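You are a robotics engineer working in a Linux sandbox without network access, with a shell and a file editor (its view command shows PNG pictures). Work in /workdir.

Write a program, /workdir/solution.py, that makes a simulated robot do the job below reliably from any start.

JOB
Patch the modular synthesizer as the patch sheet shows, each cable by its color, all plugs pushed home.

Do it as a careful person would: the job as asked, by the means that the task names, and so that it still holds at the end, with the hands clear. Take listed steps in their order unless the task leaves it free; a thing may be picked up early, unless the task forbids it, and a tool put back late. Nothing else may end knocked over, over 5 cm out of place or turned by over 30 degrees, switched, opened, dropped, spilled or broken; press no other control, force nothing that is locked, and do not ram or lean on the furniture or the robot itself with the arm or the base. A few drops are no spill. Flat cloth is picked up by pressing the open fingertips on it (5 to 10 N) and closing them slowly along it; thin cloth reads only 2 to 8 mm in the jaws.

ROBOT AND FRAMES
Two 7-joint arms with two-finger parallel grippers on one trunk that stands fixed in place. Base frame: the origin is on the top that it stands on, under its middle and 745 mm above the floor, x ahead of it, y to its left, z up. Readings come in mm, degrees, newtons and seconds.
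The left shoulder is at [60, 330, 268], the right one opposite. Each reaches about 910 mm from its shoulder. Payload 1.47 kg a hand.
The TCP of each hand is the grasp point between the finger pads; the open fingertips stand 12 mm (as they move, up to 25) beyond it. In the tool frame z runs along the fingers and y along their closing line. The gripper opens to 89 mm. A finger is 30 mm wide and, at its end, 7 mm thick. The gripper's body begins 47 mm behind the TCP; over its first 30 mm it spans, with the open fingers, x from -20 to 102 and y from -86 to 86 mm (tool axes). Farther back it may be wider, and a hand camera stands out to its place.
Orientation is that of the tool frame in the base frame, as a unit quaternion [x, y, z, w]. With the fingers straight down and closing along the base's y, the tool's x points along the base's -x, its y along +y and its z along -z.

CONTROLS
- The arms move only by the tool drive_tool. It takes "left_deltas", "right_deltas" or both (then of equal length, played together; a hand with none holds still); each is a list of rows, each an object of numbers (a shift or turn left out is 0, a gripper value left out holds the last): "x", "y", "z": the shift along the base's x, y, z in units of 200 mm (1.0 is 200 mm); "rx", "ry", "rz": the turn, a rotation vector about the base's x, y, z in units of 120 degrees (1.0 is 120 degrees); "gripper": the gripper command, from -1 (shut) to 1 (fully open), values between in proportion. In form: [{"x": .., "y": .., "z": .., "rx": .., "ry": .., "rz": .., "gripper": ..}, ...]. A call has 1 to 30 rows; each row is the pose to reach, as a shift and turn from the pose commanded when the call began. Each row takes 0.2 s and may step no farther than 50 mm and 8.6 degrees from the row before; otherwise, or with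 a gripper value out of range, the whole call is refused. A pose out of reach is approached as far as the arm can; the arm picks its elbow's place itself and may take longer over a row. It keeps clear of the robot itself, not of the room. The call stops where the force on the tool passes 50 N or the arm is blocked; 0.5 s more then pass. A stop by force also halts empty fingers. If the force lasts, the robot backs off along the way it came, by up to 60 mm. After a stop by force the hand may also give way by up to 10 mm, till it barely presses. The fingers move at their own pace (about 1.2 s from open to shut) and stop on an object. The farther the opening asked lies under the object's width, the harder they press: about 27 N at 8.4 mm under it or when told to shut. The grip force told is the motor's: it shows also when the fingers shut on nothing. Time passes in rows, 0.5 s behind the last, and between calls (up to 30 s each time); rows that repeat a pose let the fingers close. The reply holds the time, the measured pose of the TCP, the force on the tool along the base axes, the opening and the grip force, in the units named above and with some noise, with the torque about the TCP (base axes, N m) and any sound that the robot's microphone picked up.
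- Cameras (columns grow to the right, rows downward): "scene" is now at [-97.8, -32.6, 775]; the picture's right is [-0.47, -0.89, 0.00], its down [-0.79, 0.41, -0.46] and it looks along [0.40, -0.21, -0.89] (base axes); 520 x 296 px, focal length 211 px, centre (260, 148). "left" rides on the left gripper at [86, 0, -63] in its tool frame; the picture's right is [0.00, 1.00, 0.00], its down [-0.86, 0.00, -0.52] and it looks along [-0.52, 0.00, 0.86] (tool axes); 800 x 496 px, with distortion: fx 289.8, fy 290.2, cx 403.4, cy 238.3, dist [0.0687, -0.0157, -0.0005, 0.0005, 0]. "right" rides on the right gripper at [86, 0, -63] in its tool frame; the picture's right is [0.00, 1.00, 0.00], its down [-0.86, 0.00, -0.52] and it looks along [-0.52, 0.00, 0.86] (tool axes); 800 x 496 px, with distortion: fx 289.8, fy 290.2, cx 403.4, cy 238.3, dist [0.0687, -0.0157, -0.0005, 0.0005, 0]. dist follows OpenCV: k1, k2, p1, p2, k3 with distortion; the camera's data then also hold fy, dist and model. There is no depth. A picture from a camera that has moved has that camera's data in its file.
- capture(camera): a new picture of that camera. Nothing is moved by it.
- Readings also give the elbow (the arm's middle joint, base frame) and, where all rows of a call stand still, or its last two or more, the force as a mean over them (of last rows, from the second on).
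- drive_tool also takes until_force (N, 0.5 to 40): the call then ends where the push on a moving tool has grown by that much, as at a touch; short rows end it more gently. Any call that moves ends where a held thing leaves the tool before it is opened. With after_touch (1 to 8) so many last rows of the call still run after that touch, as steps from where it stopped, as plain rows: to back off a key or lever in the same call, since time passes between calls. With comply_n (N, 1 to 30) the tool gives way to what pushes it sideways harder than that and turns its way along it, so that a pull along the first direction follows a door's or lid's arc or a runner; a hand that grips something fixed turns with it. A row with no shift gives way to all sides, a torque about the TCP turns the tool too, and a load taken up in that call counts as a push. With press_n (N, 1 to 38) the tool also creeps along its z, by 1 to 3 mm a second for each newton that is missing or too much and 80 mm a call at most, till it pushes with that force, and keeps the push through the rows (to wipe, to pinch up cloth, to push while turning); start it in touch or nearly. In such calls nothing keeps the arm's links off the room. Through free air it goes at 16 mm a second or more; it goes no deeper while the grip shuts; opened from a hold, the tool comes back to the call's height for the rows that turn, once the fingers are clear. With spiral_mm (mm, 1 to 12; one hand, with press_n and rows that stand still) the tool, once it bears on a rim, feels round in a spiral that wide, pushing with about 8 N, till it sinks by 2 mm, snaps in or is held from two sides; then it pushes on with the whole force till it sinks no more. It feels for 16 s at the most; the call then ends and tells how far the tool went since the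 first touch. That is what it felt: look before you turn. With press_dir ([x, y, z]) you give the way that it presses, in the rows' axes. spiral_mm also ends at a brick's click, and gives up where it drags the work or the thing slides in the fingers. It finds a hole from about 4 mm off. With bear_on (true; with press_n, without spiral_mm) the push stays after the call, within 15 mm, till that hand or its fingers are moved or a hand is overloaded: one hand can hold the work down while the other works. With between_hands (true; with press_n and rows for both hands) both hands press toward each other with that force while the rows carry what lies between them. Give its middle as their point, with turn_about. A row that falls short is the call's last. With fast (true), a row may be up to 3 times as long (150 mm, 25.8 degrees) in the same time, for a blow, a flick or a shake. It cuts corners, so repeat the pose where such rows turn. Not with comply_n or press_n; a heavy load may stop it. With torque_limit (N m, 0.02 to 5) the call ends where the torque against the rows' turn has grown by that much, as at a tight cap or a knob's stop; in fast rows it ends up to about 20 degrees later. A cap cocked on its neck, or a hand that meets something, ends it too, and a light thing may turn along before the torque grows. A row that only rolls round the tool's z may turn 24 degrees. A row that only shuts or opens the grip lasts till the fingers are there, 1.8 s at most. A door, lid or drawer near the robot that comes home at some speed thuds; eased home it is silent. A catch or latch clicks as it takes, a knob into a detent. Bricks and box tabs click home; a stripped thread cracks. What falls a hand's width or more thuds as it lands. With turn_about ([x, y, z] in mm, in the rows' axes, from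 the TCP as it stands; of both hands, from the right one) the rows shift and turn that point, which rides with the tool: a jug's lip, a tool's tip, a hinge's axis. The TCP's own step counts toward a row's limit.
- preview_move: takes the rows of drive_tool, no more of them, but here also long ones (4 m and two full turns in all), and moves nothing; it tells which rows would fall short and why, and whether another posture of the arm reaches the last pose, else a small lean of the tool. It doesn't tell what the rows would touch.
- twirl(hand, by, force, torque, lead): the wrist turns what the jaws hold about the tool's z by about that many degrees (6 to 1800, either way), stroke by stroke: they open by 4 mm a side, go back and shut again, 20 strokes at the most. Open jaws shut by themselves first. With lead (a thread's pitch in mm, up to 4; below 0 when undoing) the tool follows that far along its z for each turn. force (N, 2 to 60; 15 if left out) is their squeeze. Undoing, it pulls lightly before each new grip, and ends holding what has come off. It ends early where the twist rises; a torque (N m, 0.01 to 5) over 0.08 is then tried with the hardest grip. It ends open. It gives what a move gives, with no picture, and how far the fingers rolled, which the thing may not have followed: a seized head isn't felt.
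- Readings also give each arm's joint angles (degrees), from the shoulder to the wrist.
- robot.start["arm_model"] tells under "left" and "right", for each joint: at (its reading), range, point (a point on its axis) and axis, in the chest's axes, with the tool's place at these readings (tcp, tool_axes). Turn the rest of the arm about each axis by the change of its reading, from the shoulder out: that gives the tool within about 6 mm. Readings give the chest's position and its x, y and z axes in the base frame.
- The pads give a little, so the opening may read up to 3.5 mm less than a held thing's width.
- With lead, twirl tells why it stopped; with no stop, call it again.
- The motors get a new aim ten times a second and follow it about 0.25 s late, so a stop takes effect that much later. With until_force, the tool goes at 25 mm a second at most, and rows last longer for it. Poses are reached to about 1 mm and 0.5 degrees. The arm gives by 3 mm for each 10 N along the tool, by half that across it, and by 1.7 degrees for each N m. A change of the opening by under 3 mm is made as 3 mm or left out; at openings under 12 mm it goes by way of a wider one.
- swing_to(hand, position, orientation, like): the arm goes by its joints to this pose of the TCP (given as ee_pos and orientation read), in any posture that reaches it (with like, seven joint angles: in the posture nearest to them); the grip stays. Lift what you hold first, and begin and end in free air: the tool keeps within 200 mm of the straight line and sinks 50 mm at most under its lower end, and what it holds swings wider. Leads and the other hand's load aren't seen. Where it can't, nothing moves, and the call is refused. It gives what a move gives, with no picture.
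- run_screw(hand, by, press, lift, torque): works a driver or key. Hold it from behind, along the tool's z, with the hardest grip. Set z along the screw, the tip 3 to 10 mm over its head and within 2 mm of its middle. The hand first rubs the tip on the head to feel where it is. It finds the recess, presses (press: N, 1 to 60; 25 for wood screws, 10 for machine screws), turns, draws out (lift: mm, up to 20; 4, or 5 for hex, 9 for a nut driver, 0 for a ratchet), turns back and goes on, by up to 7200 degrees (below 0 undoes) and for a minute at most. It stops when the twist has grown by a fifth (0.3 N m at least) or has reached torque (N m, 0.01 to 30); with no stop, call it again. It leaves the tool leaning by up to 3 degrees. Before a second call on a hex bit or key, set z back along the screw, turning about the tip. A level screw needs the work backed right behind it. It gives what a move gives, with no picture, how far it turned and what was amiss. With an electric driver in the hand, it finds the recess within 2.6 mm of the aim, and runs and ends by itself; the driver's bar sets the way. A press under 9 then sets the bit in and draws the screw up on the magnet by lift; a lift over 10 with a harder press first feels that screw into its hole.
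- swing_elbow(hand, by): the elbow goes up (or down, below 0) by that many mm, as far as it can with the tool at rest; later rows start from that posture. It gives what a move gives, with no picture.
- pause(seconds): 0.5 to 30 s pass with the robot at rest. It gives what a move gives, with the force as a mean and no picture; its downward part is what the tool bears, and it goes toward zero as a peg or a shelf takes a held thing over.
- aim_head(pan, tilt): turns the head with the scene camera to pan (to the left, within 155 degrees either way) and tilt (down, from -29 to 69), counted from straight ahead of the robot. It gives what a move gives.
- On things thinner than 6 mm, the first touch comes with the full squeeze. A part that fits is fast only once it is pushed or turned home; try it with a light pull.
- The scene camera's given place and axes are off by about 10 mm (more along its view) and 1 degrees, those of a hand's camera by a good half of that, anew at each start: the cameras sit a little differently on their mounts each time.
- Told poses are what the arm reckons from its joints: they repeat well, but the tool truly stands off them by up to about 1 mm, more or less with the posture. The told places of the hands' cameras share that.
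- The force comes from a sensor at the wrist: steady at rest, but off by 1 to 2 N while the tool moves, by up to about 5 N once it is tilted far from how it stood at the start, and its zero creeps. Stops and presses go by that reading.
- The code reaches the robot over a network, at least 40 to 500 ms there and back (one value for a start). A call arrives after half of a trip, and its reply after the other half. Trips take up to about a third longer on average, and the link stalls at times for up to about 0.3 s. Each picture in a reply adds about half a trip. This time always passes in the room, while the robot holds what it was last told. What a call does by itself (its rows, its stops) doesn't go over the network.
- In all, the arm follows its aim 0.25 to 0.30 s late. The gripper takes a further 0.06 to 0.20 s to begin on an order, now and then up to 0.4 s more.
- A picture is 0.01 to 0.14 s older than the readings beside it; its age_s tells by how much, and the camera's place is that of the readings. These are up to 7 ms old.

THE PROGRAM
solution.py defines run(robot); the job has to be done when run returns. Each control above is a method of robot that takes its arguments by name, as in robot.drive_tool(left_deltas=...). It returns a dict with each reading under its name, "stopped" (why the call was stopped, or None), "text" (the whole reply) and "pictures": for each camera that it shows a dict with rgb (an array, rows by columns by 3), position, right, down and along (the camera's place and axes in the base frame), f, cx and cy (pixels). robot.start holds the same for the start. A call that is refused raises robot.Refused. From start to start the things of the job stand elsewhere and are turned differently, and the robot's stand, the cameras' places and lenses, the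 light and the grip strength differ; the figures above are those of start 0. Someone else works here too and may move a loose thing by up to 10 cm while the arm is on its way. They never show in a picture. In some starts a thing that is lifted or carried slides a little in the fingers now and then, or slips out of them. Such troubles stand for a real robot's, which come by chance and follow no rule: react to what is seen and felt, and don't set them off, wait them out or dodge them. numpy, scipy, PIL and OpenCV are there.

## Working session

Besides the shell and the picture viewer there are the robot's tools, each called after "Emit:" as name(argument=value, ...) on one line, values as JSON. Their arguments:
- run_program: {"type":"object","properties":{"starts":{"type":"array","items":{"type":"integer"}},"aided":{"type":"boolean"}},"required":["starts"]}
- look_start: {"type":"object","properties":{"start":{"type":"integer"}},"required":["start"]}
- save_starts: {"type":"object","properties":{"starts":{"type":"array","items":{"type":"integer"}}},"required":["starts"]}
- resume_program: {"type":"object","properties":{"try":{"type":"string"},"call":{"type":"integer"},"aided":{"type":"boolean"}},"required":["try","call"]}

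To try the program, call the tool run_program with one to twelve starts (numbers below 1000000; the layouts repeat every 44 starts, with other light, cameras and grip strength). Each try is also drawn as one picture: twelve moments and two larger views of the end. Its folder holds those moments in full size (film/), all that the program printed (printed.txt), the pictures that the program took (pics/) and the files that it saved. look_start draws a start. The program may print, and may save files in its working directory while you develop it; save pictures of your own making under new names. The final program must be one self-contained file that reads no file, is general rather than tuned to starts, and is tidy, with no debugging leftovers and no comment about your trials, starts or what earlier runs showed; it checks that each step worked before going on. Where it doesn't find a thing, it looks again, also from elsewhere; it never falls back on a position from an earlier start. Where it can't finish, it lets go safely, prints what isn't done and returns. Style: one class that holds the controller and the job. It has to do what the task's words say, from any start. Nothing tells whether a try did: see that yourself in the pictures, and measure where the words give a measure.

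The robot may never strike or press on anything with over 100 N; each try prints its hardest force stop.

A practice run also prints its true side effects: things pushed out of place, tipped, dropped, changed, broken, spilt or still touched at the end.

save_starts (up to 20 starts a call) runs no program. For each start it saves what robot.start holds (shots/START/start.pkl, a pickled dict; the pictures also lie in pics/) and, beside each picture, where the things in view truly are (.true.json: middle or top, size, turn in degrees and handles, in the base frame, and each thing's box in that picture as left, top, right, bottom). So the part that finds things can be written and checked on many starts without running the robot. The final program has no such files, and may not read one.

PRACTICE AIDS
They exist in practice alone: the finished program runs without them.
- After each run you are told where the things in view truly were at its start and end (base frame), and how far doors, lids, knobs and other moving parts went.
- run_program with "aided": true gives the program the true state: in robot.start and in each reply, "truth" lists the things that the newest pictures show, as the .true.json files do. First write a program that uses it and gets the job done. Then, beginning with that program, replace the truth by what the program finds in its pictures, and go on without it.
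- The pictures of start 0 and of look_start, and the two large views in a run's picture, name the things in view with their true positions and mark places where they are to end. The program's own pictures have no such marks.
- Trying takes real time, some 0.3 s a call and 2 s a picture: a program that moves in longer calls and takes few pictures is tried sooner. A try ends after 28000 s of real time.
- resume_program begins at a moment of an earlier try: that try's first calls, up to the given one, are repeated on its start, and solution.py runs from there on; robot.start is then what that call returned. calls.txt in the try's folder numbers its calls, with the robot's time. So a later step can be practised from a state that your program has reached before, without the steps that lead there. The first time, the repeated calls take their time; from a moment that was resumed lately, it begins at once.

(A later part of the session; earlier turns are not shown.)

```bash
cd /workdir && sed -n 470,920p dev/core.py
```

```text
        return rows

    def path(self, goals, stride, sweep, hand="right"):
        poses = [self.pose(hand)]
        for goal in goals:
            way = goal - poses[-1]
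            count = max(np.linalg.norm(way[:3]) / stride, np.linalg.norm(way[3:]) / sweep, 1)
            poses += list(np.linspace(poses[-1], goal, int(np.ceil(count)) + 1)[1:])
        return poses[1:]

    def move(self, *goals, hand="right", stride=40.0, tolerance=4.0, **options):
        """Go through the poses in free air and make sure of having arrived."""
        poses = self.path(goals, stride, 7.5, hand)
        for first in range(0, len(poses), 22):
            leg = poses[first:first + 22]
            start = self.pose(hand)
            stopped = self.drive(self.rows(leg, hand), hand, **options)["stopped"]
            reached = self.reading[hand + "_ee_pos"]
            passed = [start, *leg] if stopped else leg[-1:]
            self.yaw[hand] = min(passed, key=lambda pose: np.linalg.norm(pose[:3] - reached))[3]
            miss = abs(self.pose(hand) - leg[-1]).max()
            if stopped or miss > (tolerance if leg[-1] is poses[-1] else 6):
                raise RuntimeError(f"the {hand} hand didn't get there ({stopped or 'out of reach'})")

    def feel(self, goal, force, stride=2.0):
        """Go toward the pose till something is touched; tell whether it was."""
        rows = self.rows(self.path([goal], stride, 7.5))
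        return bool(self.drive(rows[:30], until_force=force)["stopped"])

    def nudge(self, shift):
        return self.drive(self.rows([self.pose() + [*shift, 0, 0, 0]]))

    def grip(self, opening, hand="right"):
        self.drive([{"gripper": 2 * opening / FULL_OPENING - 1}], hand)

    def reachable(self, *goals):
        reply = self.robot.preview_move(right_deltas=self.rows(self.path(goals, 400, 60)))
        return "fall short" not in reply["text"]

    def wound(self, pose):
        """The pose with its yaw in the wrist's range; None if the arm can hardly take it."""
        wrist = pose[:3] - WRIST_BACK * tool_axes(pose)[:, 2] - self.shoulder
        twist = wrap(pose[3] - bearing(wrist))
        folded = np.hypot(np.hypot(*wrist[:2]) - WRIST_ASIDE, wrist[2]) < WRIST_NEAREST
        if folded or abs(twist) > 172:
            return None
        return make_pose(pose[:3], bearing(wrist) + twist, pose[4])

    def route(self, goal):
        """Poses that lead up, over the synthesizer with the hand upright, and down to the goal."""
        here = self.pose()
        above_here, above_goal = (make_pose([*pose[:2], max(pose[2], TRAVEL_Z)], *pose[3:5])
                                  for pose in (here, goal))
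        if abs(goal[3] - here[3]) < 50 and abs(goal[4] - here[4]) < 50:
            return [above_here, above_goal, goal]
        upright = []
        for pose, share in ((here, 0.3), (goal, 0.7)):
            x, y = here[:2] + share * (goal[:2] - here[:2])
            upright.append(make_pose([max(x, self.shoulder[0] + 205), y, max(goal[2], 230)], pose[3], 0))
        return [above_here, *upright, above_goal, goal]

    def travel(self, goal, **options):
        self.move(*self.route(goal), **options)

    def unwind(self):
        """Bring the arm back to its plain posture, if it can, once the upper arm has turned far round."""
        joints, pose = self.reading["right_joint angles"], self.pose()
        if abs(joints[2]) > 80:
            heading = bearing(pose[:3] - self.shoulder)
            with suppress(self.robot.Refused):
                self.reading = self.robot.swing_to(
                    hand="right", position=self.reading["right_ee_pos"],
                    orientation=self.reading["right_orientation"],
                    like=[heading, -15, 0, joints[3], 0, joints[5], heading - pose[3]])

    # ---- the cameras

    def look(self, hand="right"):
        picture = self.robot.capture(camera=hand)["pictures"][hand]
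        axes = np.column_stack([picture["right"], picture["down"], picture["along"]])
        view = SimpleNamespace(
            rgb=picture["rgb"].astype(np.float32), white=self.white[hand], stains={},
            told=(np.array(picture["position"], float), Rotation.from_matrix(axes).as_matrix()),
            focal=np.array([picture["f"], picture.get("fy", picture["f"])]),
            centre=np.array([picture["cx"], picture["cy"]]), dist=picture.get("dist", np.zeros(5)))
        self.place_camera(view, self.mount[hand])
        view.hidden = self.finger_mask(view, hand)
        return view

    @staticmethod
    def place_camera(view, mount):
        place, axes = view.told
        view.place = place + axes @ mount[:3]
        view.axes = axes @ Rotation.from_rotvec(mount[3:], degrees=True).as_matrix()

    def finger_mask(self, view, hand):
        pose, opening = self.pose(hand), self.reading[hand + "_opening"]
        inner, end = opening / 2 + 0.5, PAD_END + 1 - 12 * (opening / FULL_OPENING) ** 2
        outline = np.array([(x, inner + aside, z) for x in (-PAD_HALF_WIDTH, PAD_HALF_WIDTH)
                            for aside, z in ((0, end), (10, end), (0, -45), (55, -45))])
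        mask = np.zeros(view.rgb.shape[:2], np.uint8)
        for side in (1, -1):
            corners = project(view, pose[:3] + (outline * [1, side, 1]) @ tool_axes(pose).T)
            cv2.fillConvexPoly(mask, cv2.convexHull(np.round(corners).astype(np.int32)), 1)
        return mask > 0

    # ---- finding things

    def read_sheet(self):
        """Read the patch from the sheet's diagram, till two views of it agree."""
        self.move(make_pose([*self.pose("left")[:2], 380], -180, 0), hand="left")
        readings = []
        for x, y, tilt in ((300, -130, 25), (320, -220, 25), (330, -40, 25), (270, -200, 15),
                           (260, 20, 15), (350, -150, 32)):
            self.move(make_pose([x, y, 380], -180, tilt), hand="left", tolerance=40)
            patch = self.read_diagram(self.look("left"))
            if patch and patch in readings:
                self.patch = patch
                break
            readings.append(patch)
        self.move(make_pose([330, 400, 400], -100, 0), hand="left", tolerance=40)
        if not self.patch:
            raise RuntimeError("the patch sheet can't be read")

    def read_diagram(self, view):
        layouts = []
        for yaw in range(-24, 25, 6):
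            frame = plane([565, -220, 156], yaw, SHEET_LEAN - 90)
            marks = find_dots(view, frame, lattice(140, 460, 1.0))
            layouts.append(match_layout(view, frame, marks, 0.3, 400))
        if not any(layouts):
            return None
        layout = max(filter(None, layouts), key=lambda layout: layout.score)
        view.white = colour_cast(view, layout)
        spots = [layout.found.get(k, layout.gain * jack + layout.shift) for k, jack in enumerate(JACKS)]
        discs = on_plane(layout.frame, np.array(spots)[:, None] + lattice(3, 3, 1.5).ravel())
        shares = {colour: sample(view, stain(view, colour), discs).mean(1) for colour in COLOURS}
        patch = {colour: np.flatnonzero(share > 0.45).tolist() for colour, share in shares.items()}
        patch = {colour: jacks for colour, jacks in patch.items() if jacks}
        if not np.isfinite(shares["red"]).all() or any(len(jacks) != 2 for jacks in patch.values()):
            return None
        middle = view.place + (on_plane(layout.frame, layout.shift) - view.place) / abs(layout.gain)
        self.sheet = plane(middle, layout.frame.yaw)
        return patch

    def sight_panel(self, view):
        """The panel's layout in the view; once known, it is sought less than two modules away."""
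        frame, within = (self.panel, 112) if self.panel else (plane([260, -300, PANEL_Z]), 400)
        return match_layout(view, frame, find_rings(view, frame, lattice(190, 210 + within / 2, 0.5)),
                            0.15, within)

    def calibrate(self):
        """Find the panel and, from its jacks seen from three sides, how the camera sits."""
        self.panel = None
        for x, y, yaw in ((275, -400, -90), (300, -300, 0), (280, -520, -90), (300, -150, 0)):
            self.travel(make_pose([x, y, 230], yaw, 0))
            view = self.look()
            layout = self.sight_panel(view)
            if layout and len(layout.found) >= 8:
                break
        else:
            raise RuntimeError("the synthesizer isn't found")
        self.panel = plane(on_plane(layout.frame, layout.shift), np.angle(layout.gain, True))
        self.white["right"] = view.white = colour_cast(view, layout)
        sightings = [(view, layout)]
        for spot, z, yaw, tilt in ((25 - 60j, 135, -85, 0), (20, 130, 0, 30), (40, 150, 0, 5),
                                   (25 + 60j, 135, 85, 0)):
            point = [max(on_plane(self.panel, spot)[0], 285), on_plane(self.panel, spot)[1], z]
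            self.move(make_pose(point, yaw, tilt), tolerance=20)
            view = self.look()
            sightings.append((view, self.sight_panel(view)))
        sightings = [(view, list(layout.found),
                      project(view, on_plane(layout.frame, list(layout.found.values()))))
                     for view, layout in sightings if layout and len(layout.found) >= 6]

        def misfit(guess):
            errors = [guess[4:7] / 7, guess[7:] / 0.6, [(guess[2] - PANEL_Z) / 0.4]]
            for view, jacks, pixels in sightings:
                self.place_camera(view, guess[4:])
                seen = project(view, on_plane(plane(guess[:3], guess[3]), JACKS[jacks]))
                errors.append((seen - pixels).ravel() / 0.5)
            return np.concatenate(errors)

        fit = least_squares(misfit, [*self.panel.origin, self.panel.yaw, *np.zeros(6)], loss="soft_l1")
        if len(sightings) < 3 or np.median(abs(fit.fun)) > 2.5:
            raise RuntimeError("the views of the synthesizer disagree")
        self.panel, self.mount["right"] = plane(fit.x[:3], fit.x[3]), fit.x[4:]

    def track_panel(self, view):
        """Follow the synthesizer, should it have been moved; tell whether it was."""
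        layout = self.sight_panel(view)
        if not layout or len(layout.found) < 5 or layout.score < 11:
            return False
        marks = on_plane(layout.frame, list(layout.found.values()))
        moved = np.median(abs(in_plane(self.panel, marks) - JACKS[list(layout.found)])) > 4
        if moved:
            self.panel = plane(on_plane(self.panel, layout.shift),
                               self.panel.yaw + np.angle(layout.gain, True))
        return moved

    def review(self, views):
        """Note the jacks whose plugs the views show to have come out."""
        for jack, colour in list(self.plugged.items()):
            frame = plane(on_plane(self.panel, JACKS[jack]), self.panel.yaw)
            barrel = frame.origin + np.arange(10, 26, 2)[None, :, None] * UP
            shares = np.array([sample(view, stain(view, colour), barrel).mean() for view in views])
            if np.isfinite(shares).sum() < 2 or np.nanmax(shares) > 0.15:
                continue
            rings = np.concatenate([find_rings(view, frame, lattice(14, 14, 0.5)) for view in views])
            if jack not in self.home or (abs(rings) < 3).any():
                self.note_empty(jack)

    def note_empty(self, jack):
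        del self.plugged[jack]
        self.snapped.discard(jack)
        self.home.discard(jack)

    def vantage(self, aside, z, out=0.0):
        x, y, _ = on_plane(self.panel, 40 + 1j * aside)
        return make_pose([max(x, 280) + out, y, z], 0, 0)

    def look_from(self, poses):
        """Views from the poses, beginning at the nearer end, with the fingers out of the way."""
        if abs(poses[-1][1] - self.pose()[1]) < abs(poses[0][1] - self.pose()[1]):
            poses = poses[::-1]
        views = []
        for pose in poses:
            self.travel(pose, tolerance=15)
            if self.reading["right_opening"] < FULL_OPENING - 10:
                self.grip(FULL_OPENING)
            self.unwind()
            views.append(self.look())
        self.track_panel(min(views, key=lambda view: abs(view.place[1] - self.panel.origin[1])))
        self.review(views)
        return views

    def overview(self):
        """Look over the whole board and note roughly where along it each colour lies."""
        views = self.look_from([self.vantage(aside, 270) for aside in (-250, 0, 270)])
        spots = lattice(130, 520, 3.0) + 30
        points = on_plane(plane([*self.panel.origin[:2], 25], self.panel.yaw), spots)
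        for colour in self.patch:
            thin = [cv2.morphologyEx(np.nan_to_num(sample(view, stain(view, colour), points)),
                                     cv2.MORPH_TOPHAT, np.ones((7, 7))) > 0.5 for view in views]
            along = np.convolve(np.sum(thin, (0, 1)), np.hanning(41), "same")
            self.last_seen[colour] = spots[0, along.argmax()].imag
        return views

    def find_plugs(self, colour, search):
        """Yield the colour's loose plugs, place by place, first where it was last seen."""
        first = self.last_seen[colour]
        others = sorted(range(-330, 421, 150), key=lambda aside: abs(aside - first))
        for aside in [first] + others[:search]:
            aside = np.clip(aside, -370, 370)
            middle = self.vantage(aside, 200, -35 if abs(aside) > 200 else 45)
            views = self.look_from([self.vantage(aside - 65, 185), middle, self.vantage(aside + 65, 185)])
            yield self.pick_out(views, colour)

    def pick_out(self, views, colour):
        """The loose plugs of the colour that the views show; best first."""
        def in_line(middle, other):
            return any(np.linalg.norm(np.cross(unit(other - view.place), middle - other)) < 7
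                       for view in views)

        taken = [on_plane(self.panel, JACKS[jack], height) for jack, other in self.plugged.items()
                 for height in (8, 18, 28) if other == colour]
        fits, tried = [], []
        for front, axis in plug_guesses(views, colour, self.pose()[:3]):
            if len(tried) < 10 and all(np.linalg.norm(front - other) > 8 for other in tried):
                tried.append(front)
                plug = fit_plug(views, colour, front, axis, [10, 10, 15, 20, 25])
                fits.append(plug)
                if plug.quality > 0.6:
                    fits.append(fit_plug(views, colour, *reversed_ends(plug), [10, 10, 15, 20, 25]))
        plugs = []
        for plug in sorted(fits, key=lambda plug: -plug.quality - 0.05 * plug.views):
            middle = barrel_middle(plug)
            known = any(in_line(middle, other) or np.linalg.norm(middle - other) < 12 for other in taken)
            if plug.views >= 2 and plug.quality > 0.75 and not known:
                plugs.append(self.settle(views, plug))
                taken += [plug.front - back * plug.axis for back in (4, 13, 22, 31)]
        return plugs[:2]

    def settle(self, views, plug):
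        """The plug as lying flat on what is under it, if the views agree with that."""
        flat = swung(plug, 0, -pitch(plug))
        floor = PANEL_Z if flat.front[2] > 40 else BOARD_Z if flat.front[2] > 9.5 else 0
        if abs(pitch(plug)) > 14 or abs(flat.front[2] - RADIUS - floor) > 4:
            return plug
        flat.front[2] = floor + RADIUS
        flat = fit_plug(views, plug.colour, flat.front, flat.axis, [6, 6, 0.03, 10, 0.1])
        return flat if flat.quality > plug.quality - 0.04 else plug

    # ---- planning

    def ground(self, points, margin, standing):
        """The height of what is under the points, grown by the margin, with plugs in those jacks."""
        spots = in_plane(self.panel, points)
        x, y = spots.real, abs(spots.imag)
        case = (x > CASE_FRONT - margin) & (x < CASE_BACK + margin) & (y < CASE_SIDE + margin)
        height = np.where(case, np.where(y > PANEL_SIDE - margin, CHEEK_Z, PANEL_Z), BOARD_Z)
        height[abs(spots[..., None] - KNOBS).min(-1) < 11 + margin] = KNOB_Z + 2
        for jack in standing:
            gap = abs(spots - JACKS[jack]) - margin
            height[gap < RADIUS] = PANEL_Z + UNSEATED + BARREL
            height[gap < 3] = PANEL_Z + UNSEATED + BARREL + BOOT + 4
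        height[np.hypot(points[..., 0] - 20, points[..., 1]) < 85 + margin] = np.inf
        spots = in_plane(self.sheet, points)
        slope = self.sheet.origin[2] + (spots.real + 25) / np.tan(np.radians(SHEET_LEAN))
        return np.maximum(height, np.where(abs(spots.imag) < 240, np.minimum(slope, 290), 0))

    def is_clear(self, pose, margin, floor, standing):
        """Whether the hand fits there; its fingertips may touch what lies below the floor."""
        points = pose[:3] + self.shell @ tool_axes(pose).T
        ground = self.ground(points, margin, standing)
        return ((points[:, 2] > ground) | (ground < floor)).all()

    def grasp_pose(self, plug, grasp, also=()):
        """The pose in which the pads reach round the plug; None if the hand can't get there."""
        plug = swung(plug, grasp.skew)
        tilt = grasp.lean - 90 + pitch(plug)
        across = turn(bearing(plug.axis), pitch(plug))[:, 2]
        point = plug.front - grasp.back * plug.axis + (pad_reach(90 - grasp.lean) - 8) * across
        point[2] = max(point[2], underside(plug) + pad_reach(tilt))
        pose = self.wound(make_pose(point, bearing(plug.axis) + 180 * grasp.flip,
                                    -tilt if grasp.flip else tilt))
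        if pose is None or tilt < -64:
            return None
        floor = max(underside(plug), BOARD_Z) + grasp.spare
        return pose if self.is_clear(pose, 3, floor, [*self.plugged, *also]) else None

    def choose(self, plugs, grasps):
        """A plug and a grasp for it that the arm can make and that hasn't failed twice."""
        def misses(plug):
            return sum(np.linalg.norm(plug.front - front) < 12 for front in self.missed)

        for allowed in (0, 1):
            for grasp in grasps:
                for plug in plugs:
                    pose = self.grasp_pose(plug, grasp) if misses(plug) == allowed else None
                    if pose is not None and self.reachable(*self.route(pose)):
                        return plug, grasp
        return None

    def lying(self, station):
        """The plug as it comes to lie at the station: the cable draws it round toward the jack."""
        shift, way = drawn_round(station.way, np.sign(station.span), station.floor)
        middle = np.array([*on_plane(self.panel, station.tip + shift)[:2], station.floor + RADIUS])
        axis = -turn(self.panel.yaw + np.angle(way, True))[:, 0]
        return SimpleNamespace(front=middle + BARREL / 2 * axis, axis=axis)

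    def stations(self, views, colour, jacks):
        """Places for the cable's loose plug while the other is in one of the jacks; best first.

        The plug's tip is set down at a spot, and the cable is laid from there in a U that
        starts out in the given way and spans the distance to the jack.
        """
        def room_at(free, shift, way):
            room = cv2.distanceTransform(free.astype(np.uint8), cv2.DIST_L2, 5) * step
            places = (shift + np.array([-22, 0, 22, 45]) * way) / step
            return np.min([np.roll(room, (-round(place.real), -round(place.imag)), (0, 1))
                           for place in places], 0)[::3, ::2].ravel()

        step = 3.0
        spots = lattice(150, 450, step) + 30
        tips = spots[::3, ::2].ravel()
        on_board = ((spots.real > BOARD_FRONT) & (spots.real < BOARD_BACK)
                    & (spots.imag > BOARD_RIGHT) & (spots.imag < BOARD_LEFT))
        colours = [vividness(view, colour) for view in views]
        options = []
        for floor in (BOARD_Z, PANEL_Z):
            points = on_plane(plane([*self.panel.origin[:2], floor + 2], self.panel.yaw), spots)
            level = (self.ground(points, 0, [*self.plugged, *jacks]) == floor) & on_board
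            clutter = np.fmin.reduce([sample(view, image, points) for view, image in zip(views, colours)])
            for way, side in product((1 + 0j, -1 + 0j), (1, -1)):
                to_edge = room_at(level, *drawn_round(way, side, floor))
                to_clutter = room_at(~(level & (clutter > 0.5)), *drawn_round(way, side, floor))
                for jack in jacks:
                    reach = (JACKS[jack] - tips) / way
                    cost = (2 * np.maximum(26 - to_edge, 0) + 2.5 * np.maximum(50 - to_clutter, 0)
                            + 0.6 * np.maximum(abs(side * reach.imag - 145) - 20, 0)
                            + 0.4 * np.maximum(abs(reach.real - 45) - 35, 0) + 30 * (way.real < 0)
                            + sum(0.7 * np.maximum(30 - abs(tips - poor), 0) for poor in self.poor_stations))
                    good = (to_edge > 12) & (abs(side * reach.imag - 170) < 70)
                    options += [SimpleNamespace(tip=tips[k], way=way, span=reach[k].imag, floor=floor,
                                                jack=jack, cost=cost[k]) for k in np.flatnonzero(good)]
        return sorted(options, key=lambda station: station.cost)

    def laying_poses(self, station, offset):
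        """The hand's way while it lays the cable, whose lower tip hangs at that offset."""
        touch = station.floor - offset[2]
        legs = ((0, HANG_Z), (0, touch + 25), (0, touch), (140, touch - 155),
                (140 + 1j * (station.span - 45 * np.sign(station.span)), max(station.floor + 145, TRAVEL_Z)))
        return [make_pose([*(on_plane(self.panel, station.tip + leg * station.way) - offset)[:2], z],
                          self.panel.yaw, 0) for leg, z in legs]

    def plan_station(self, views, colour, jacks):
        """The best station at which the plug can be taken even if it comes to lie a little off."""
        def risk(station):
            poses = self.laying_poses(station, np.array([-50, 0, -370]))
            if not all(self.is_clear(pose, 10, 0, self.plugged) for pose in poses):
                return np.inf
            plug = self.lying(station)
            strays = [swung(plug, yaw) for yaw in (0, 0, 12, -12, 24, -24)]
            strays += [SimpleNamespace(front=plug.front + [x, y, 0], axis=plug.axis)
                       for x, y in ((12, 0), (-12, 0), (0, 14), (0, -14), (0, 26), (0, -26))]
            ranks = [next((rank for rank, grasp in enumerate(PATCHING_GRASPS)
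                           if self.grasp_pose(stray, grasp, [station.jack]) is not None), 30)
                     for stray in strays]
            return 0.7 * sum(ranks)

        best, tried = SimpleNamespace(tip=None, cost=300), []
        for station in self.stations(views, colour, jacks):
            if station.cost > best.cost or len(tried) > 150:
                break
            if all(abs(station.tip - other.tip) > 10 or station.jack != other.jack for other in tried):
                tried.append(station)
                station.cost += risk(station)
                best = min(best, station, key=lambda option: option.cost)
        return best

    def upright_pose(self, point, yaw):
        """The pose that holds the plug upright with its barrel's front at the point."""
        pose = make_pose(point, yaw, np.degrees(np.arctan2(self.held.axis[0], self.held.axis[2])))
        pose[:3] -= tool_axes(pose) @ (self.held.front + [0, np.median(self.off_centre or 0), 0])
        return pose

    def clear_pose(self, jack, pose_at, lead=0.0):
        """Of the poses for working at the jack, given by their yaw, one clear of the other plugs.

        The hand comes in from its camera's side over the lead. After a balk it comes another way.
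        """
        others = set(self.plugged) - {jack}
        clear = []
        for margin, yaw in product((5, 2, -2), self.panel.yaw + np.array([0, 15, -15, 30, -30, 45, -45])):
            pose = pose_at(yaw)
            if yaw not in clear and self.wound(pose) is not None and all(
                    self.is_clear(drawn_back(pose, way), margin, PANEL_Z + 1, others)
                    for way in {0, lead / 2, lead}):
                clear.append(yaw)
        return pose_at(clear[self.balks[jack] % len(clear)] if clear else self.panel.yaw)

    # ---- handling

    def take(self, plug, grasp):
        """Look at the plug from close by, lower the fingertips round it and shut them."""
        self.missed.append(plug.front)
        self.rests.pop(plug.colour, None)
        self.grip(PLUG_OPENING + 13)
        self.travel(raised(self.grasp_pose(plug, grasp), 35))
        view = self.look()
```

```bash
cd /workdir && sed -n 920,1360p dev/core.py
```

```text
        view = self.look()
        seen, reversal = (fit_plug([view], plug.colour, *ends, [6, 6, 0.03, 10, 0.1])
                          for ends in ((plug.front, plug.axis), reversed_ends(plug)))
        if seen.quality < max(0.6, reversal.quality):
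            raise RuntimeError(f"the {plug.colour} plug isn't as it seemed")
        if self.grasp_pose(seen, grasp) is None and np.linalg.norm(seen.front - plug.front) < 2:
            seen = plug
        pose = self.grasp_pose(seen, grasp)
        if pose is None:
            raise RuntimeError(f"the {plug.colour} plug has moved out of reach")
        seen = swung(seen, grasp.skew)
        self.grip(PLUG_OPENING + abs(grasp.skew) / 3)
        self.move(raised(pose, 22), raised(pose, 11))
        if self.feel(raised(pose, -4), 3.0, stride=1.5):
            surplus = self.pose()[2] - pad_reach(pose[4]) - underside(seen)
            if self.pose()[2] - pose[2] > grasp.spare + 0.5:
                raise RuntimeError(f"something lies beside the {plug.colour} plug")
            if abs(surplus) < 2.5:
                seen.front[2] += surplus
            self.nudge(0.7 * UP)
        self.grip(0)
        self.note_held(plug.colour, seen.front, seen.axis)
        self.move(raised(self.pose(), 30), stride=10)
        self.check_hold()
        self.missed.pop()

    def note_held(self, colour, front, axis):
        """Note the plug that the fingers have just shut on, in the tool frame."""
        pose = self.pose()
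        front, axis = (np.array([front - pose[:3], axis]) @ tool_axes(pose)) * [1, 0, 1]
        self.held = SimpleNamespace(colour=colour, front=front, axis=unit(axis))
        self.check_hold()

    def check_hold(self):
        if not 8 < self.reading["right_opening"] < 11.5:
            raise RuntimeError(f"the {self.held.colour} plug isn't in the fingers")

    def see_held(self, views):
        """Note how the views, of which the last is the hand's present one, show the plug to be held."""
        held, pose = self.held, self.pose()
        axes = tool_axes(pose)
        for _ in range(3):
            plug = fit_plug(views[-1:], held.colour, pose[:3] + axes @ held.front, axes @ held.axis,
                            [5, 2, 0.3, 1, 0.5], upward=axes[:, 0])
            if plug.quality > 0.35:
                held.front = (plug.front - pose[:3]) @ axes * [1, 0, 1]
            aside, lean = see_pin(views, pose[:3] + axes @ held.front, axes @ held.axis)
            if abs(lean) < 4.5:
                break
            axis = turn(0, lean) @ held.axis
            held.front, held.axis = held.front + 19 * (axis - held.axis), axis
        self.off_centre.append(aside)
        if not 0 < held.axis[0] < np.sin(np.radians(56)):
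            raise RuntimeError(f"the {held.colour} plug has turned in the fingers")

    def hang_point(self, pose):
        """Where the tip of the cable's other plug hangs while the hand has that pose."""
        axes = tool_axes(pose)
        leaving = -axes @ self.held.axis
        drop = CABLE + PIN + BARREL + BOOT - 10 - 0.32 * np.degrees(np.arcsin(leaving[2]))
        side = -np.sign(self.held.axis[0]) * turn(pose[3])[:, 0]
        return pose[:3] + axes @ boot_end(self.held) + 30 * side - drop * UP

    def lay_out(self, other_end, station):
        """Lift the cable till it hangs free and lay its other plug down at the station."""
        here = self.pose()
        top = make_pose([max(other_end[0], 230), other_end[1], HANG_Z], here[3], 0)
        self.move(make_pose([*here[:2], TRAVEL_Z], *here[3:5]), top, tolerance=40, until_force=7)
        self.check_hold()
        over, near, *poses = self.laying_poses(station, self.hang_point(make_pose([0, 0, 0], self.panel.yaw, 0)))
        self.move(over, stride=25, tolerance=40)
        self.unwind()
        self.check_hold()
        self.note_laid(station)
        self.move(near, stride=12, tolerance=15)
        self.move(*poses, stride=14, tolerance=15)
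        self.rests[self.held.colour] = poses[-1]
        self.check_hold()

    def note_laid(self, station):
        self.last_seen[self.held.colour] = in_plane(self.panel, self.lying(station).front).imag
        self.poor_stations.append(station.tip)

    def carry(self, jack, other_jack):
        """Bring the cable's second plug to its jack, leaving the slack away from the other jacks."""
        here = self.pose()
        ends = JACKS[[jack, other_jack]]
        between = 1j * ends.imag.mean()
        in_front = ends.real.min() < 0
        near = on_plane(self.panel, ends[1])[:2]
        pull = (near - here[:2]) * max(1 - 190 / np.linalg.norm(near - here[:2]), 0)
        x, y, _ = on_plane(self.panel, between + (0 if in_front else 80))
        turning = [max(x, self.shoulder[0] + 205), y, 250]
        self.move(make_pose([*here[:2], max(here[2], 125)], *here[3:5]),
                  make_pose([*(here[:2] + pull), TRAVEL_Z], *here[3:5]),
                  make_pose(turning, here[3], 0), until_force=7, tolerance=15)
        if in_front:
            slack = ((between - 70, 215, 30), (1j * ends[0].imag - 70, 165, 30))
        else:
            slack = ((between + 130, 190, 10), (ends[0] + 85, 165, 18))
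        self.move(make_pose(turning, self.panel.yaw, 0),
                  *(make_pose([*on_plane(self.panel, spot)[:2], z], self.panel.yaw, tilt) for spot, z, tilt in slack),
                  stride=20, tolerance=15)
        self.check_hold()

    def let_go(self):
        self.grip(PLUG_OPENING)
        self.held = None
        pose = self.pose()
        self.move(pose + [*(-25 * tool_axes(pose)[:, 2] + 30 * UP), 0, 0, 0], stride=15, tolerance=10)

    def put_down(self):
        """Lower the held plug till it or the fingers touch something, and let go of it."""
        for _ in range(4):
            pose = self.pose()
            if self.feel(raised(pose, max(-150, pad_reach(pose[4]) - pose[2])), 3.0, stride=5):
                self.nudge(UP)
                break
        self.let_go()

    def aim(self, view, jack):
        """Where the view shows the jack to be, going by its neighbours if it is covered."""
        frame = plane(on_plane(self.panel, JACKS[jack]), self.panel.yaw)
        marks = find_rings(view, frame, lattice(62, 112, 0.25)) + JACKS[jack]
        offsets = [(abs(spot - JACKS[jack]), mark - spot) for spot in JACKS for mark in marks
                   if abs(mark - spot) < 6]
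        if not offsets:
            return frame.origin
        weights = [1 / (distance + 8) ** 2 for distance, _ in offsets]
        return on_plane(frame, np.average([offset for _, offset in offsets], weights=weights))

    def cover(self, views, point):
        """The spots round the jack on which all views show a cable."""
        spots = lattice(14, 14, 1.0)
        points = on_plane(plane(point, self.panel.yaw), spots, 2.0)
        shown = np.fmin.reduce([sample(view, vividness(view), points) for view in views])
        return spots[(shown > 0.5) & (abs(spots) < 14)]

    def rake(self, jack, point, yaw, spots):
        """Sweep a cable that lies on the spots away from the jack with the pin, each time another way."""
        def pose_at(spot):
            return self.upright_pose(on_plane(frame, spot, PIN + 1), yaw)

        def has_room(spots):
            return ((self.ground(on_plane(frame, spots), 6, self.plugged) <= PANEL_Z).all()
                    and all(self.is_clear(pose_at(spot), 1, PANEL_Z + 1, self.plugged) for spot in spots))

        frame = plane(point, self.panel.yaw)
        way = np.sqrt(-np.sum((spots - spots.mean()) ** 2) + 1e-6)
        way *= (np.sign((spots.mean() / way).real) or 1) / abs(way) * (-1) ** (self.rakes[jack] // 2)
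        swerves = np.exp(1j * np.radians([0, 25, -25, 50, -50, 70, -70, 90, -90]) * (-1) ** self.rakes[jack])
        self.rakes[jack] += 1
        bend = 11 * way
        ends = [bend + length * way * swerve for length in (36, 24, 12) for swerve in swerves]
        end = next((end for end in ends if has_room(np.linspace(bend, end, 7)[1:])), 14 * way)
        start = pose_at(spots.mean() - 9 * way)
        self.move(raised(start, 15), raised(start, 5), stride=10)
        self.feel(raised(start, -4), 2.5, stride=1.5)
        lift = self.pose()[2] + 1.2 - start[2]
        self.nudge(1.2 * UP)
        if not self.feel(raised(pose_at(bend), lift), 3.0):
            self.feel(raised(pose_at(end), lift), 3.0)
        self.move(raised(self.pose(), 22), stride=10)

    def sight_jack(self, jack):
        """Bring the held plug over the jack and clear that; give the pose that would seat the plug."""
        def over(point):
            return self.clear_pose(jack, lambda yaw: self.upright_pose(point + UNSEATED * UP, yaw))[3]

        for sweep in range(5):
            point = on_plane(self.panel, JACKS[jack])
            yaw = over(point)
            aside = np.copysign(20, self.pose()[1] - point[1]) * turn(yaw)[:, 1]
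            views = []
            for share, height, tilt in ((1, 55, 18), (0.5, 45, 12), (-0.4, 34, 24), (0, 24, 30)):
                pose = self.upright_pose(point + (PIN + height) * UP + share * aside, yaw)
                self.move(make_pose(pose[:3], yaw, tilt), stride=15, tolerance=8)
                views.append(self.look())
            self.check_hold()
            if self.track_panel(views[0]):
                self.move(raised(self.pose(), 40))
                continue
            self.see_held(views)
            point = self.aim(views[-1], jack)
            spots = self.cover(views, point)
            if (abs(spots) < 5.5).sum() <= 6 or sweep == 4:
                return self.upright_pose(point, over(point))
            self.rake(jack, point, over(point), spots)
        raise RuntimeError("the synthesizer doesn't stay in place")

    def set_pin(self, jack, seated, offset):
        """Lower the pin that far off the jack and feel round for it; tell whether it is held there."""
        def deep_enough():
            self.note_snap(jack)
            return -4 < self.pose()[2] - seated[2] < PIN - 4.5

        seated = drawn_back(seated, offset)
        self.move(raised(seated, PIN + 10), raised(seated, PIN + 4), stride=10)
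        if not self.feel(raised(seated, -4), 5.0, stride=1.2):
            return False
        if not deep_enough():
            self.drive([{}] * 3, press_n=7, press_dir=[0, 0, -1], spiral_mm=3.5)
        if not deep_enough():
            return False
        aside = turn(seated[3])[:, 1]
        forces = []
        for shift in (2, -4, 2):
            self.nudge(shift * aside)
            forces.append(self.force() @ aside)
        return forces[1] - forces[0] > 3.5

    def plug_in(self, jack):
        """Set the held plug's pin into the jack, as far as it goes with a light push.

        The camera sees least well how far the tip is from it, so the search goes that way.
        """
        for offset in (0, -3, 3, 0):
            is_in = self.set_pin(jack, self.sight_jack(jack), offset)
            self.check_hold()
            if is_in:
                self.plugged[jack] = self.held.colour
                self.grip(PLUG_OPENING)
                self.held = None
                return
            self.move(raised(self.pose(), 25), stride=10)
        self.balks[jack] += 1
        raise RuntimeError(f"the pin doesn't find {JACK_NAMES[jack]}")

    def note_snap(self, jack):
        if "snap" in str(self.reading.get("heard")):
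            self.snapped.add(jack)

    def pinch(self, jack, height):
        """Shut the fingertips, at that height, on the plug in the jack; give their opening."""
        def pose_at(yaw):
            pose = make_pose(on_plane(self.panel, JACKS[jack], height), yaw, 28)
            pose[:3] -= PAD_END * tool_axes(pose)[:, 2]
            return pose

        lead = 0 if np.linalg.norm(pose_at(self.pose()[3])[:3] - self.pose()[:3]) < 45 else 22
        pose = self.clear_pose(jack, pose_at, lead)
        self.balks[jack] += 1
        if lead:
            self.grip(PLUG_OPENING + 5)
            self.travel(raised(drawn_back(pose, lead), 45))
            self.move(drawn_back(pose, lead), stride=10, until_force=6)
        self.move(pose, stride=6, until_force=6)
        self.balks[jack] -= 1
        self.grip(0)
        if self.reading["right_opening"] < 2:
            self.note_empty(jack)
            raise RuntimeError(f"there is no plug in {JACK_NAMES[jack]}")
        return self.reading["right_opening"]

    def push_home(self, jack):
        """Shut the fingers on the plug's boot and push till it has snapped in and goes no farther.

        The arm gives way sideways under the push, which would jam the pin, so it is steered back.
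        """
        boot = BARREL + 5 + (0 if jack in self.snapped else UNSEATED)
        unloaded = self.force()
        if self.pinch(jack, boot) > 8.6:
            self.grip(PLUG_OPENING)
            self.pinch(jack, boot + 5)
        self.vain_pushes[jack] += 1
        start, sliding, enough = self.pose(), 0.0, FIRM_PUSH
        middle = start[:2].copy()
        for _ in range(22):
            middle += 0.12 * (self.force() - unloaded)[:2]
            stopped = self.nudge([*(0.8 * (middle - self.pose()[:2])), -2.0])["stopped"]
            sliding = max(sliding, self.force()[2])
            if jack not in self.snapped:
                self.note_snap(jack)
                enough = min(sliding + 10, FIRM_PUSH) if jack in self.snapped else FIRM_PUSH
            if self.force()[2] > enough or stopped or self.pose()[2] < start[2] - 22:
                break
        self.nudge(self.force()[2] * (0.25 * UP + 0.1 * turn(start[3])[:, 0]))
        self.let_go()
        if not self.is_seated(jack):
            raise RuntimeError(f"the plug in {JACK_NAMES[jack]} isn't home")
        self.home.add(jack)
        self.vain_pushes[jack] = 0

    def is_seated(self, jack):
        """See from the side whether the barrel is down on the panel; if it is hidden, go by ear.

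        A cable may hide the barrel's foot, so a plug that snapped and was pushed again may seem higher.
        """
        point = on_plane(self.panel, JACKS[jack])
        allowed = 3.5 if jack in self.snapped and self.vain_pushes[jack] > 1 else 1.2
        gaps = []
        for aside in (0, 28, -28):
            self.move(make_pose(on_plane(self.panel, JACKS[jack] + 25 + 1j * aside, 95), self.panel.yaw, 35))
            plug = fit_plug([self.look()], self.plugged[jack], point + 2 * UP, -UP, [5, 2, 0.3, 1, 1],
                            upward=self.panel.axes[:, 0])
            if plug.quality > 0.75:
                gaps.append(plug.front[2] - point[2])
                if gaps[-1] < allowed:
                    return True
        if gaps and min(gaps) > 4:
            self.snapped.discard(jack)
        return not gaps and jack in self.snapped

    def draw_out(self, jack):
        """Take the plug out of the jack again."""
        self.pinch(jack, 16)
        front = on_plane(self.panel, JACKS[jack], 0 if jack in self.snapped else UNSEATED)
        self.note_held(self.plugged[jack], front, -UP)
        self.move(raised(self.pose(), 30), stride=4, tolerance=8)
        self.check_hold()
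        self.note_empty(jack)

    # ---- the job

    def find_station(self, colour, jacks):
        station = self.plan_station(self.overview(), colour, jacks)
        if station.tip is None:
            raise RuntimeError(f"there is no room for the {colour} cable")
        return station

    def first_end(self, colour):
        """Take either plug, lay the other one out, and set the first into its jack."""
        station = self.find_station(colour, self.patch[colour])
        for plugs in self.find_plugs(colour, 6):
            choice = self.choose(plugs, PATCHING_GRASPS) or self.choose(plugs, CARRYING_GRASPS)
            if choice:
                break
        else:
            raise RuntimeError(f"no {colour} plug can be taken")
        plug, grasp = choice
        self.take(plug, grasp)
        self.lay_out(next((other.front for other in plugs if other is not plug), plug.front), station)
        if grasp in PATCHING_GRASPS:
            self.plug_in(station.jack)
            self.let_go()
        else:
            self.put_down()

    def second_end(self, colour, jack, first_jack):
        """Patch the cable's loose plug; if it lies badly, lay it out anew."""
        plugs = next(filter(None, self.find_plugs(colour, 2)), [])
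        if first_jack not in self.plugged:
            return
        if choice := self.choose(plugs, PATCHING_GRASPS):
            self.take(*choice)
            self.poor_stations = []
            self.rests[colour] = self.pose()
            self.carry(jack, first_jack)
            self.plug_in(jack)
            self.push_home(jack)
        elif not self.move_aside(colour, plugs, first_jack):
            station = self.find_station(colour, self.patch[colour])
            self.draw_out(first_jack)
            self.lay_out(plugs[0].front if plugs else self.pose(), station)
            self.plug_in(station.jack)
            self.let_go()

    def move_aside(self, colour, plugs, jack):
        """Carry the loose plug of a cable that is in the jack to a station; tell whether it went."""
        station = self.find_station(colour, [jack])
        goals = {grasp: self.grasp_pose(self.lying(station), grasp) for grasp in CARRYING_GRASPS}
        choice = self.choose(plugs, [grasp for grasp, goal in goals.items() if goal is not None])
        if choice:
            self.take(*choice)
            self.note_laid(station)
            self.travel(raised(goals[choice[1]], 25), until_force=7)
            self.put_down()
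        return bool(choice)

    def advance(self, colour):
        """Take the next step with the cable."""
        first, second = sorted(self.patch[colour],
                               key=lambda jack: (jack not in self.plugged, jack not in self.home))
        if first not in self.plugged:
            self.first_end(colour)
        elif second not in self.plugged:
            self.second_end(colour, second, first)
        else:
            if self.vain_pushes[second] >= 2:
                self.vain_pushes[second] = 0
                self.draw_out(second)
                self.plug_in(second)
            self.push_home(second)

    def attempt(self, step, *arguments):
        """Take the step; if it goes wrong, say so and free the hand. Tell whether it went well."""
        try:
            step(*arguments)
            return True
        except (RuntimeError, self.robot.Refused) as trouble:
            print(f"Setback: {trouble}.")
        for remedy in (self.release, self.rise):
            try:
                remedy()
            except (RuntimeError, self.robot.Refused) as trouble:
                print(f"Setback: {trouble}.")
        return False

    def release(self):
        """Lay a held plug down, if it can be done where that cable's loose end last had room."""
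        held, self.held = self.held, None
        if held is not None and 3 < self.reading["right_opening"] < 11.5:
            if held.colour in self.rests:
                with suppress(RuntimeError):
                    self.travel(self.rests.pop(held.colour), until_force=7, tolerance=15)
            self.put_down()
        self.grip(PLUG_OPENING)

    def rise(self):
        pose = self.pose()
        self.move(make_pose([*pose[:2], max(pose[2], TRAVEL_Z)], *pose[3:5]), tolerance=50)

    def is_done(self, colour):
        return self.home.issuperset(self.patch[colour])

    def run(self):
        if not all(any(self.attempt(step) for _ in range(3)) for step in (self.read_sheet, self.calibrate)):
            print("Not done: no cable is patched.")
            return
        # From the panel's middle outward, and a front jack before plugs stand behind it.
        order = sorted(self.patch, key=lambda colour: min(abs(jack.imag) + jack.real / 2
                                                          for jack in JACKS[self.patch[colour]]))
        for _ in range(2):
            for colour, _ in product(order, range(10)):
                if not self.is_done(colour):
                    self.attempt(self.advance, colour)
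            self.attempt(self.overview)
            if all(map(self.is_done, order)):
                print("All cables are patched and pushed home.")
                return
        for colour in order:
            for jack in set(self.patch[colour]) - self.home:
                print(f"Not done: the {colour} cable isn't home in {JACK_NAMES[jack]}.")


def run(robot):
    Patcher(robot).run()
```

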